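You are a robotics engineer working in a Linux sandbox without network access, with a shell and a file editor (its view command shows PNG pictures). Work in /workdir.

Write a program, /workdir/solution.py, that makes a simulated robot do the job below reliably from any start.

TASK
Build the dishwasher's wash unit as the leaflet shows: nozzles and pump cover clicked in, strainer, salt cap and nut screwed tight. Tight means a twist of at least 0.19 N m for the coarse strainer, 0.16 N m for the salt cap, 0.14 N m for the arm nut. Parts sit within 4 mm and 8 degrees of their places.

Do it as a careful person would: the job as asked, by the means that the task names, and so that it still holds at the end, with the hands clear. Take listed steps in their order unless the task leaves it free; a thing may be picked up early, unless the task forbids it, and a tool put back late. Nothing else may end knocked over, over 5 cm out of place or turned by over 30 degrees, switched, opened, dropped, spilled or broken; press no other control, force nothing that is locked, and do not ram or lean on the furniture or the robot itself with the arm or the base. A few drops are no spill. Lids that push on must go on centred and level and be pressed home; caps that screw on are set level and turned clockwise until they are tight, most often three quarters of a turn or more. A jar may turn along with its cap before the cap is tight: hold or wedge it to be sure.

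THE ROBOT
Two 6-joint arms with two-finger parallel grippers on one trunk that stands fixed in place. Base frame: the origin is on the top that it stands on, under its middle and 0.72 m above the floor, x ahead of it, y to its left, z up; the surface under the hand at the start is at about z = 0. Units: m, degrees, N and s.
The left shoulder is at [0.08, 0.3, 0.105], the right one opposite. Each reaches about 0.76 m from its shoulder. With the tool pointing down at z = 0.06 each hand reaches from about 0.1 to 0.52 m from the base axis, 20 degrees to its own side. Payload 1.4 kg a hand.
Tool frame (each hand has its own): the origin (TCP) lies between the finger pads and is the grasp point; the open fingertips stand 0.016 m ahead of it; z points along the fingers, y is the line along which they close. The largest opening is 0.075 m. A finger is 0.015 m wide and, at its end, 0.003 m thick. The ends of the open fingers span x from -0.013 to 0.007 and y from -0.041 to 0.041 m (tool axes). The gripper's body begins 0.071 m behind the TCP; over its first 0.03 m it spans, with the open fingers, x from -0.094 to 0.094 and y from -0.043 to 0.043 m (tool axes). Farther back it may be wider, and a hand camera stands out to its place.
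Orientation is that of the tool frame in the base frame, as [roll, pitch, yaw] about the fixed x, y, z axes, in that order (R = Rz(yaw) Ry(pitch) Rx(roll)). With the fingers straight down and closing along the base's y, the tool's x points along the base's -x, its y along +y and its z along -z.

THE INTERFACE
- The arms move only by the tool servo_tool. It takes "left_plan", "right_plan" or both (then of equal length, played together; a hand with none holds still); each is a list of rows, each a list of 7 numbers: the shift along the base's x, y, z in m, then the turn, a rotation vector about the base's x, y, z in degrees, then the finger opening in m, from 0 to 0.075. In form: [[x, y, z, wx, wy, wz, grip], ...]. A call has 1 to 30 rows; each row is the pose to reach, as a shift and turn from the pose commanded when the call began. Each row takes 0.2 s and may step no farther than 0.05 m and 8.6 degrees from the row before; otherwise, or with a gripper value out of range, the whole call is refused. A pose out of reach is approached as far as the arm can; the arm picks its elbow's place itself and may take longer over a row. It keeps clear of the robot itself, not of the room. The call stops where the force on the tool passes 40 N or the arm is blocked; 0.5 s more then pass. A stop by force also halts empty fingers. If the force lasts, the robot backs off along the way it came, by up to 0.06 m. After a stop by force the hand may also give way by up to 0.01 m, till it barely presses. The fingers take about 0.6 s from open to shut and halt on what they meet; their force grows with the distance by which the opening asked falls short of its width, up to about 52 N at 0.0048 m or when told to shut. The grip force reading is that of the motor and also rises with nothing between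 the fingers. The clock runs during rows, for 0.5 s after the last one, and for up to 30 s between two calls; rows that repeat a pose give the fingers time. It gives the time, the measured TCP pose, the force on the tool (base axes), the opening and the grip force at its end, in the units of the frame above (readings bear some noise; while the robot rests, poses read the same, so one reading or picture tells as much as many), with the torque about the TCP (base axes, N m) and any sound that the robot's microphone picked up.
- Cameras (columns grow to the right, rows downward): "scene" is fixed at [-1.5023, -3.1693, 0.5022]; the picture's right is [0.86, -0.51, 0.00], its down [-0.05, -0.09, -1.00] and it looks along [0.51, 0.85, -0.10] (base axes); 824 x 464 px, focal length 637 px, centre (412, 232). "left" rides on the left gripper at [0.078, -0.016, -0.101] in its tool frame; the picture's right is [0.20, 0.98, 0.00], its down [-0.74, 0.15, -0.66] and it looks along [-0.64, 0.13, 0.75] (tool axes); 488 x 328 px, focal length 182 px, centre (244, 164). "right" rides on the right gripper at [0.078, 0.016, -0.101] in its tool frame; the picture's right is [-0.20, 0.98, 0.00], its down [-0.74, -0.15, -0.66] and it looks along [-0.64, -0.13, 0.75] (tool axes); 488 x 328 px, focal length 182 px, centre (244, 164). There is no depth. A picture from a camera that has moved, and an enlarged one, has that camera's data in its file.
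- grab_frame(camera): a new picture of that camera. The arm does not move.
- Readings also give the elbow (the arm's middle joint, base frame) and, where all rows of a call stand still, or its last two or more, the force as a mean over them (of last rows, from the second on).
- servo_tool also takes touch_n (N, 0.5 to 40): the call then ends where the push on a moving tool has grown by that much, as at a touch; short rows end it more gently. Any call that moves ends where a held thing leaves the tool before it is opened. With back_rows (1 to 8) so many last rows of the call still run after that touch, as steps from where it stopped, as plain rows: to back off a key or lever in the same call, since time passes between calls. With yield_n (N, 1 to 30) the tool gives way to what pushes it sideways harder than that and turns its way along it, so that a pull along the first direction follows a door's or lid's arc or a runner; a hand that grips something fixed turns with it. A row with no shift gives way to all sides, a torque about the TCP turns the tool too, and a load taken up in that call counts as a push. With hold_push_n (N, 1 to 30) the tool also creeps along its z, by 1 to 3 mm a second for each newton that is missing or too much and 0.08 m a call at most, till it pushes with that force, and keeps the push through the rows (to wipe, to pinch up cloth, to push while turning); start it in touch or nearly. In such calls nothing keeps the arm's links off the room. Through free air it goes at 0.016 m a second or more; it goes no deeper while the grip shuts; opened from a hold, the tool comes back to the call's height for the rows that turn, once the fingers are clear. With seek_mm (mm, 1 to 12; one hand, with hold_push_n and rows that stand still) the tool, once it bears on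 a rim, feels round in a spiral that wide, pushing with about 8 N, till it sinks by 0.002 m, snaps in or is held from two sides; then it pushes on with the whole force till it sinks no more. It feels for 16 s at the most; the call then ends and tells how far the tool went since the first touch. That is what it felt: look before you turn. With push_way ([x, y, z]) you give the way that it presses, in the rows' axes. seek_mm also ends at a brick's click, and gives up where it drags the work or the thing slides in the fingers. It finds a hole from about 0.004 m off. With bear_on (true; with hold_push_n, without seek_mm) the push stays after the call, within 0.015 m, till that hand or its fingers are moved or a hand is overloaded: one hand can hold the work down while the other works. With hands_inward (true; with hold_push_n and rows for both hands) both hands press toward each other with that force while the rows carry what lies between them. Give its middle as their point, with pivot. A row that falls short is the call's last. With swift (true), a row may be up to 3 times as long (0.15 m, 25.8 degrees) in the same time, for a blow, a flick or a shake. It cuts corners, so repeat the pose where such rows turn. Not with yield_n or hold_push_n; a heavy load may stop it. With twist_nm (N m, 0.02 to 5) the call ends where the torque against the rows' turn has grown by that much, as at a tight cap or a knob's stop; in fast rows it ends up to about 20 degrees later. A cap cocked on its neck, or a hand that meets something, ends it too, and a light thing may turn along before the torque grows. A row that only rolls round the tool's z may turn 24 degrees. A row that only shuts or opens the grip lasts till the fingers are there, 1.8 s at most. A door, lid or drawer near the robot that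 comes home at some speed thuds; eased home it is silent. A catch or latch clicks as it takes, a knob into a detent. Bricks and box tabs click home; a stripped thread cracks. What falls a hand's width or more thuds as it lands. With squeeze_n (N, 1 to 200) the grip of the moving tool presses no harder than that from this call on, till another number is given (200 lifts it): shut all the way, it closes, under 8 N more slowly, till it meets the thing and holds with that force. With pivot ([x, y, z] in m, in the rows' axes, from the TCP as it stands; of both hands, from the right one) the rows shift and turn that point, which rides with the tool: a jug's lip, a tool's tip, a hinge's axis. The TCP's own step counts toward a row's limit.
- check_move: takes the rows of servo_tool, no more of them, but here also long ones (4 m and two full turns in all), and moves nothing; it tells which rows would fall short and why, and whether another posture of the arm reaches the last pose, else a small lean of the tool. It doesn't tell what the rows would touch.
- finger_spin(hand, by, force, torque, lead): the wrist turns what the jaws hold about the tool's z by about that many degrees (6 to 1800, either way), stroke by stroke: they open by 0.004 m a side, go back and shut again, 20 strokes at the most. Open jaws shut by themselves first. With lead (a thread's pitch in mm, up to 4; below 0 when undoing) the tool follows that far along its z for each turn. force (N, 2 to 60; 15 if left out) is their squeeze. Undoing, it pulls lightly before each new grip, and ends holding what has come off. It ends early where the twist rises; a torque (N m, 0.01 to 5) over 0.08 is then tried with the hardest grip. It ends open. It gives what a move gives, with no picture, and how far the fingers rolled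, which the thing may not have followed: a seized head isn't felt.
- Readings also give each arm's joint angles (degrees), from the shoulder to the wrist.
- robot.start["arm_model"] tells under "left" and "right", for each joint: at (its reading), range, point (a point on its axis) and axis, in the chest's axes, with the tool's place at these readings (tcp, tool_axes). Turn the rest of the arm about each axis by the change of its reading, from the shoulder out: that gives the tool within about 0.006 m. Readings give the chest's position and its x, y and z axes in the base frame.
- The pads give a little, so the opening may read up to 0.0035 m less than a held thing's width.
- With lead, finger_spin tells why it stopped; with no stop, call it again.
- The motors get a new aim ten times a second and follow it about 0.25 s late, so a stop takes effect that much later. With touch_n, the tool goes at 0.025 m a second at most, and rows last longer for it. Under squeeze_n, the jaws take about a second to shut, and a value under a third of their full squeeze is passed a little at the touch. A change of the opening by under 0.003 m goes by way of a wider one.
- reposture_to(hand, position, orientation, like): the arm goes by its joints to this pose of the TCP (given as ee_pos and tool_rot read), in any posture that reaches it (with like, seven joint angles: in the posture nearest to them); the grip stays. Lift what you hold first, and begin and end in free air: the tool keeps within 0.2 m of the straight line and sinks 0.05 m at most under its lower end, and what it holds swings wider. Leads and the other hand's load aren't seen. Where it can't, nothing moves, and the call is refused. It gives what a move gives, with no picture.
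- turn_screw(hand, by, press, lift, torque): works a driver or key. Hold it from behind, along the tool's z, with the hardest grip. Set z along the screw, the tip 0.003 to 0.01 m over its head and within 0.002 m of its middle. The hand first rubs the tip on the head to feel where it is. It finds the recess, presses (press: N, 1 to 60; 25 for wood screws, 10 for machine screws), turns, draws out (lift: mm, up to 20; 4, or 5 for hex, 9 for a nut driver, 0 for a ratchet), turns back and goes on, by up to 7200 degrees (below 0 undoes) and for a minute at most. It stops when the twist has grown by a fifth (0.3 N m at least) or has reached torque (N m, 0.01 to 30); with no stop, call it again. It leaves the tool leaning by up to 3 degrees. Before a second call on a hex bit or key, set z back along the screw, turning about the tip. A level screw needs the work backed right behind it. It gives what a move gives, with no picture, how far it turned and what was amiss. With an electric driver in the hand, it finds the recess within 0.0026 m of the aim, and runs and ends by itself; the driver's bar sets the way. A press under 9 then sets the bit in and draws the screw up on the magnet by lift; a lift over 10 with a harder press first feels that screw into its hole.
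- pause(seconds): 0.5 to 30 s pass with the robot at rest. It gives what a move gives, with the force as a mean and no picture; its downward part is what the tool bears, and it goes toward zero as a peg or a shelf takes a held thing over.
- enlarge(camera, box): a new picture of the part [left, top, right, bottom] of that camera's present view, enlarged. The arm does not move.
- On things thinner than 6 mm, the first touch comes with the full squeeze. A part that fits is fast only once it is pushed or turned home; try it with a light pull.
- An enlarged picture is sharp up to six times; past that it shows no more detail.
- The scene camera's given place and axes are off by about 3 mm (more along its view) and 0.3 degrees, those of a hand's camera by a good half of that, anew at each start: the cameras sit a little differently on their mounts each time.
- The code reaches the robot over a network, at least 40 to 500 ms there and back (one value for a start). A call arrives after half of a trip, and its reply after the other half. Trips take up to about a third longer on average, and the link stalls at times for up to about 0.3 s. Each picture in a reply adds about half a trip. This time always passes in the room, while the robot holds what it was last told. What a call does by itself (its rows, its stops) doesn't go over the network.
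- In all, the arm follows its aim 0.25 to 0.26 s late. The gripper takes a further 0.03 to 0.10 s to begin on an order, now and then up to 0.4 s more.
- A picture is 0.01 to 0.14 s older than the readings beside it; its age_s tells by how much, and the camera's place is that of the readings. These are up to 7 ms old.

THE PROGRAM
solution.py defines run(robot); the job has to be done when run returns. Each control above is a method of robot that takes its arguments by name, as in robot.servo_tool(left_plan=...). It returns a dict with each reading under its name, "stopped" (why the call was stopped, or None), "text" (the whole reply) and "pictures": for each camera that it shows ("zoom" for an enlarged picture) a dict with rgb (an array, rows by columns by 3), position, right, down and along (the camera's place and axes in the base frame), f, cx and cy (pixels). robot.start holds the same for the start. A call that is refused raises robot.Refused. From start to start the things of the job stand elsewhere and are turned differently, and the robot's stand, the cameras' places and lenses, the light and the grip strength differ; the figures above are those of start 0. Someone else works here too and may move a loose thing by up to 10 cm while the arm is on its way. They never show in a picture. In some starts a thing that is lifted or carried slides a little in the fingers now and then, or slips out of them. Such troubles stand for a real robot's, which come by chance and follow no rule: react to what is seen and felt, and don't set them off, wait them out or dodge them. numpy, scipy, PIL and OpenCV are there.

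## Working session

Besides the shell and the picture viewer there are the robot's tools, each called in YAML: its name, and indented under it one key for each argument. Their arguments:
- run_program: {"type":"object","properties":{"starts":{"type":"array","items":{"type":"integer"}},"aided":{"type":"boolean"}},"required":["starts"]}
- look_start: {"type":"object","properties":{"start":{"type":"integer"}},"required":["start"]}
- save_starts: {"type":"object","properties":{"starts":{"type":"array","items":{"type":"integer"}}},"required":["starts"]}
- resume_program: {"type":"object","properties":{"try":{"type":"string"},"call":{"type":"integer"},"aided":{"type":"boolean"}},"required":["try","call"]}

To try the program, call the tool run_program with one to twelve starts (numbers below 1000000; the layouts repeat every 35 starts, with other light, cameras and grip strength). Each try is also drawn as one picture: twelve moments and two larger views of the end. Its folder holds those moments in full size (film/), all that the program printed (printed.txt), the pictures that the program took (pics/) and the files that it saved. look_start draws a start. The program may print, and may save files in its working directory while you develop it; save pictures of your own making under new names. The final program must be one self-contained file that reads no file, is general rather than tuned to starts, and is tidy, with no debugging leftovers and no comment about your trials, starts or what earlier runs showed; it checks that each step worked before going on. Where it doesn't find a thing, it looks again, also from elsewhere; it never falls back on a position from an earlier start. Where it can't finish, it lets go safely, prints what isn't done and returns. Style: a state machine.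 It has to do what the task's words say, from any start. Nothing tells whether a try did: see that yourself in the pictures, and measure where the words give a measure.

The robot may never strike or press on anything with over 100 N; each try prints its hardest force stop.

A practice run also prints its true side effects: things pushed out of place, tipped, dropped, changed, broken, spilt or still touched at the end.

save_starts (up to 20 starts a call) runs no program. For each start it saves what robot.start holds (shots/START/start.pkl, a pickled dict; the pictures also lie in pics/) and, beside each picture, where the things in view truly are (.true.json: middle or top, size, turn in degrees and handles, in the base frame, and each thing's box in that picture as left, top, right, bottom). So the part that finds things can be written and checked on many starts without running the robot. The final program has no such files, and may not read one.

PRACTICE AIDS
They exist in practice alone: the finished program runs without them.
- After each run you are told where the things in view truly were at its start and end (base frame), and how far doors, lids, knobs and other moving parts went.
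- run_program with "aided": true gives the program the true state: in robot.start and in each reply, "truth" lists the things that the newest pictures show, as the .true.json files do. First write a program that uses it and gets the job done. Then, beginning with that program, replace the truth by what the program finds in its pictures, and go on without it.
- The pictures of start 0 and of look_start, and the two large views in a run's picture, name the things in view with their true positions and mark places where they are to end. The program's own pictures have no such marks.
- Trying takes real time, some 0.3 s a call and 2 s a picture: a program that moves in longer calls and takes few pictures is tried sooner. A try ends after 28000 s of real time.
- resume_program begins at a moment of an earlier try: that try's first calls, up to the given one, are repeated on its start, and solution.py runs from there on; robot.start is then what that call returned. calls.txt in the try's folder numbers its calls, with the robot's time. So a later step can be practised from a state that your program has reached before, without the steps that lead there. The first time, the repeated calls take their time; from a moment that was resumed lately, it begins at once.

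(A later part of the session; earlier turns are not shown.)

View /workdir/pics/a.png

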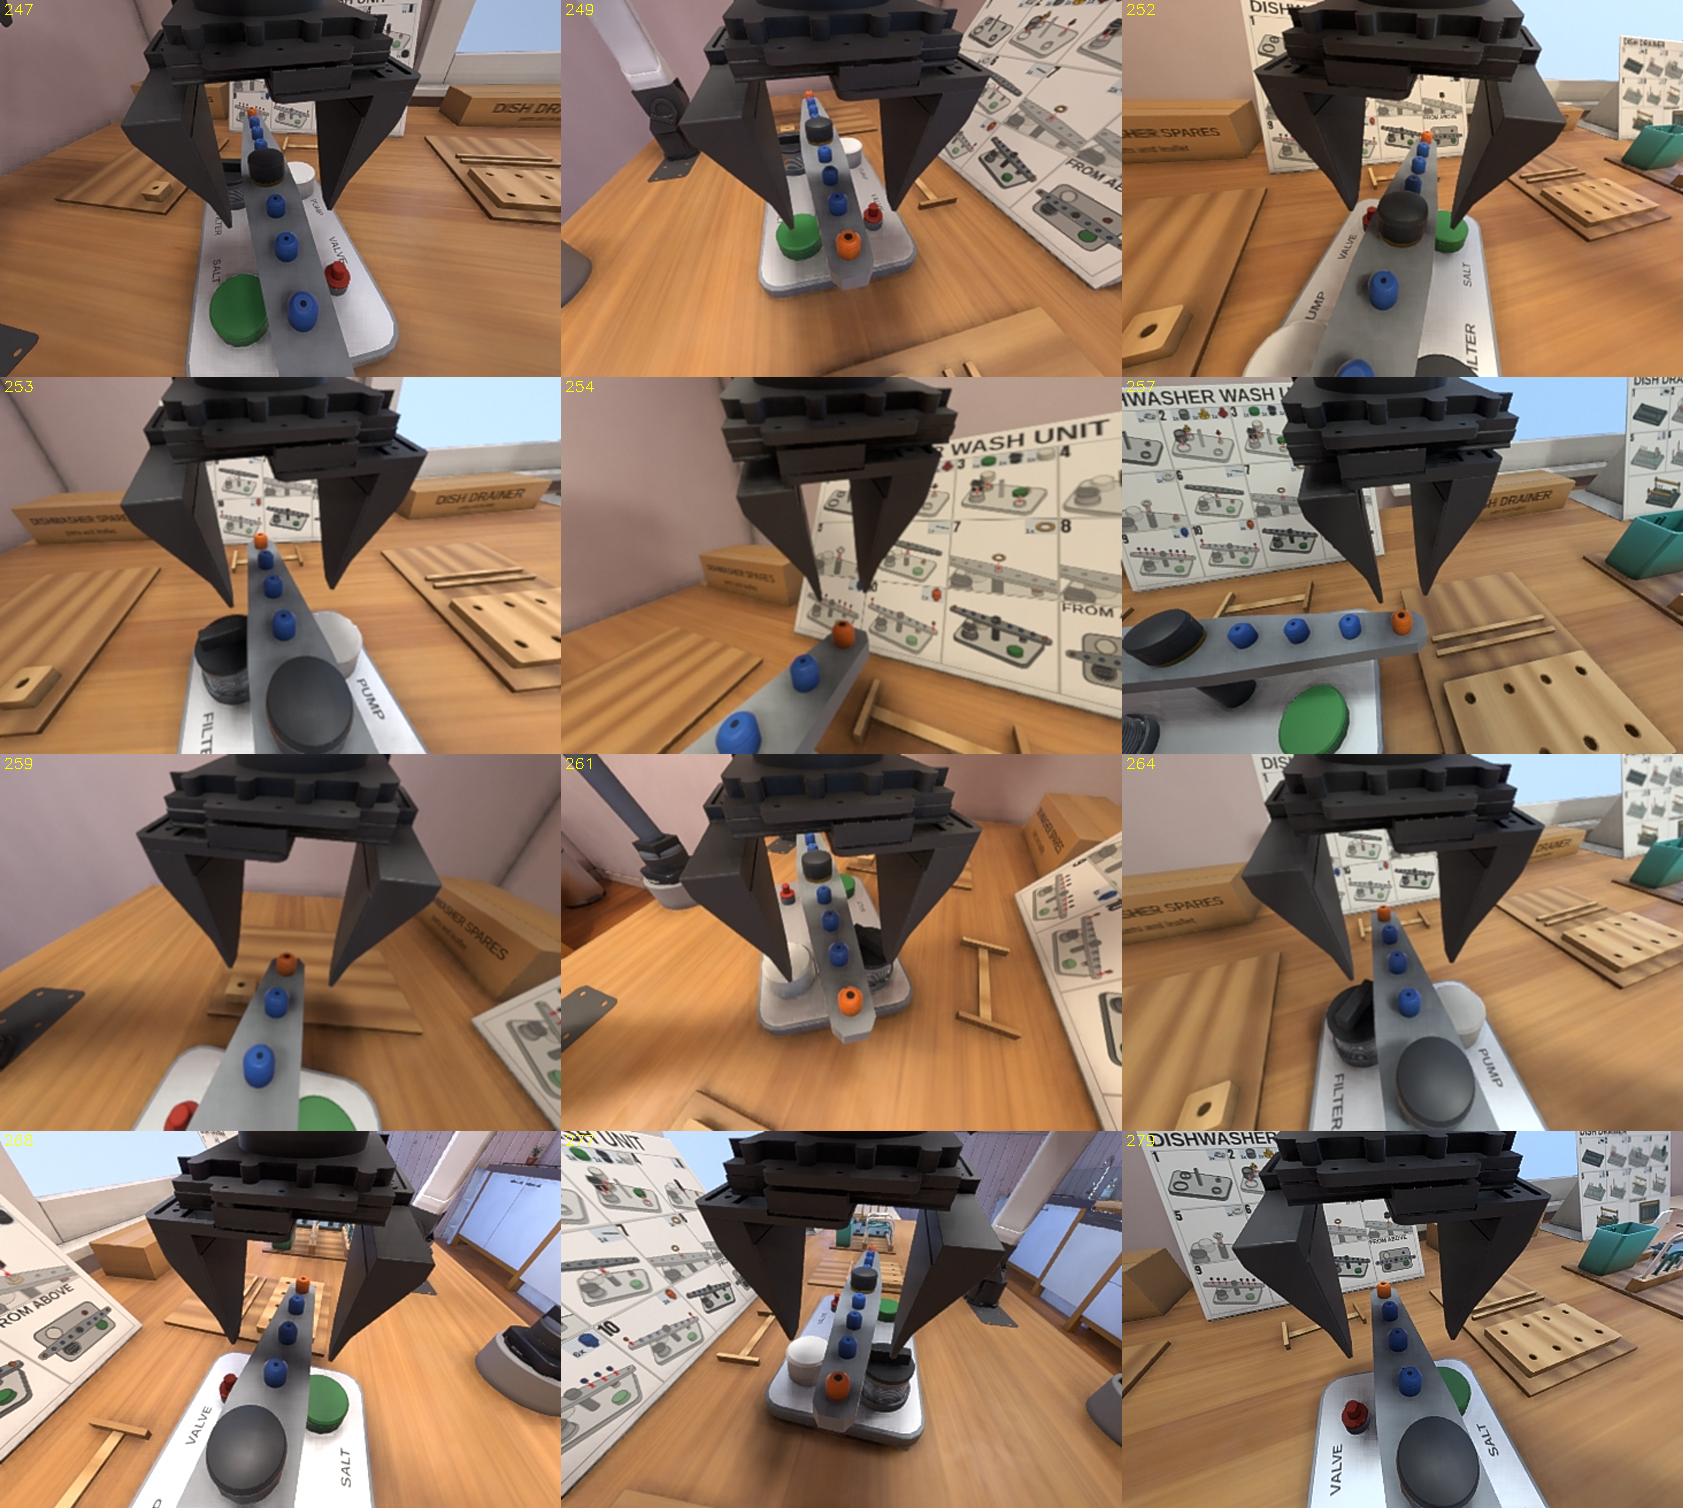

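```bash
cd /workdir && cmp solution.py /tmp/final_051.py && echo identical && python3 -m py_compile solution.py && echo compiles && wc -l solution.py && grep -nE "open\(|imwrite|\.save\(|pickle|truth|np\.load|imread" solution.py | head; ls -d */ | head -20; ls -dt */*051* 2>/dev/null | head -15
```

```text
identical
compiles
2510 solution.py
950:    def open(self, opening):
2172:            hand.open(kind.gape)
2219:        self.hand.open(kind.gape)
2430:                hand.open(kind.gape)
2492:            hand.open(min(hand.opening + 20, FULL_OPENING))
__pycache__/
dev/
pics/
runs/
shots/
src/
start0/
runs/051_start249
runs/051_start261
runs/051_start279
runs/051_start247
runs/051_start277
runs/051_start257
runs/051_start268
runs/051_start259
runs/051_start252
runs/051_start264
runs/051_start254
runs/051_start253
```

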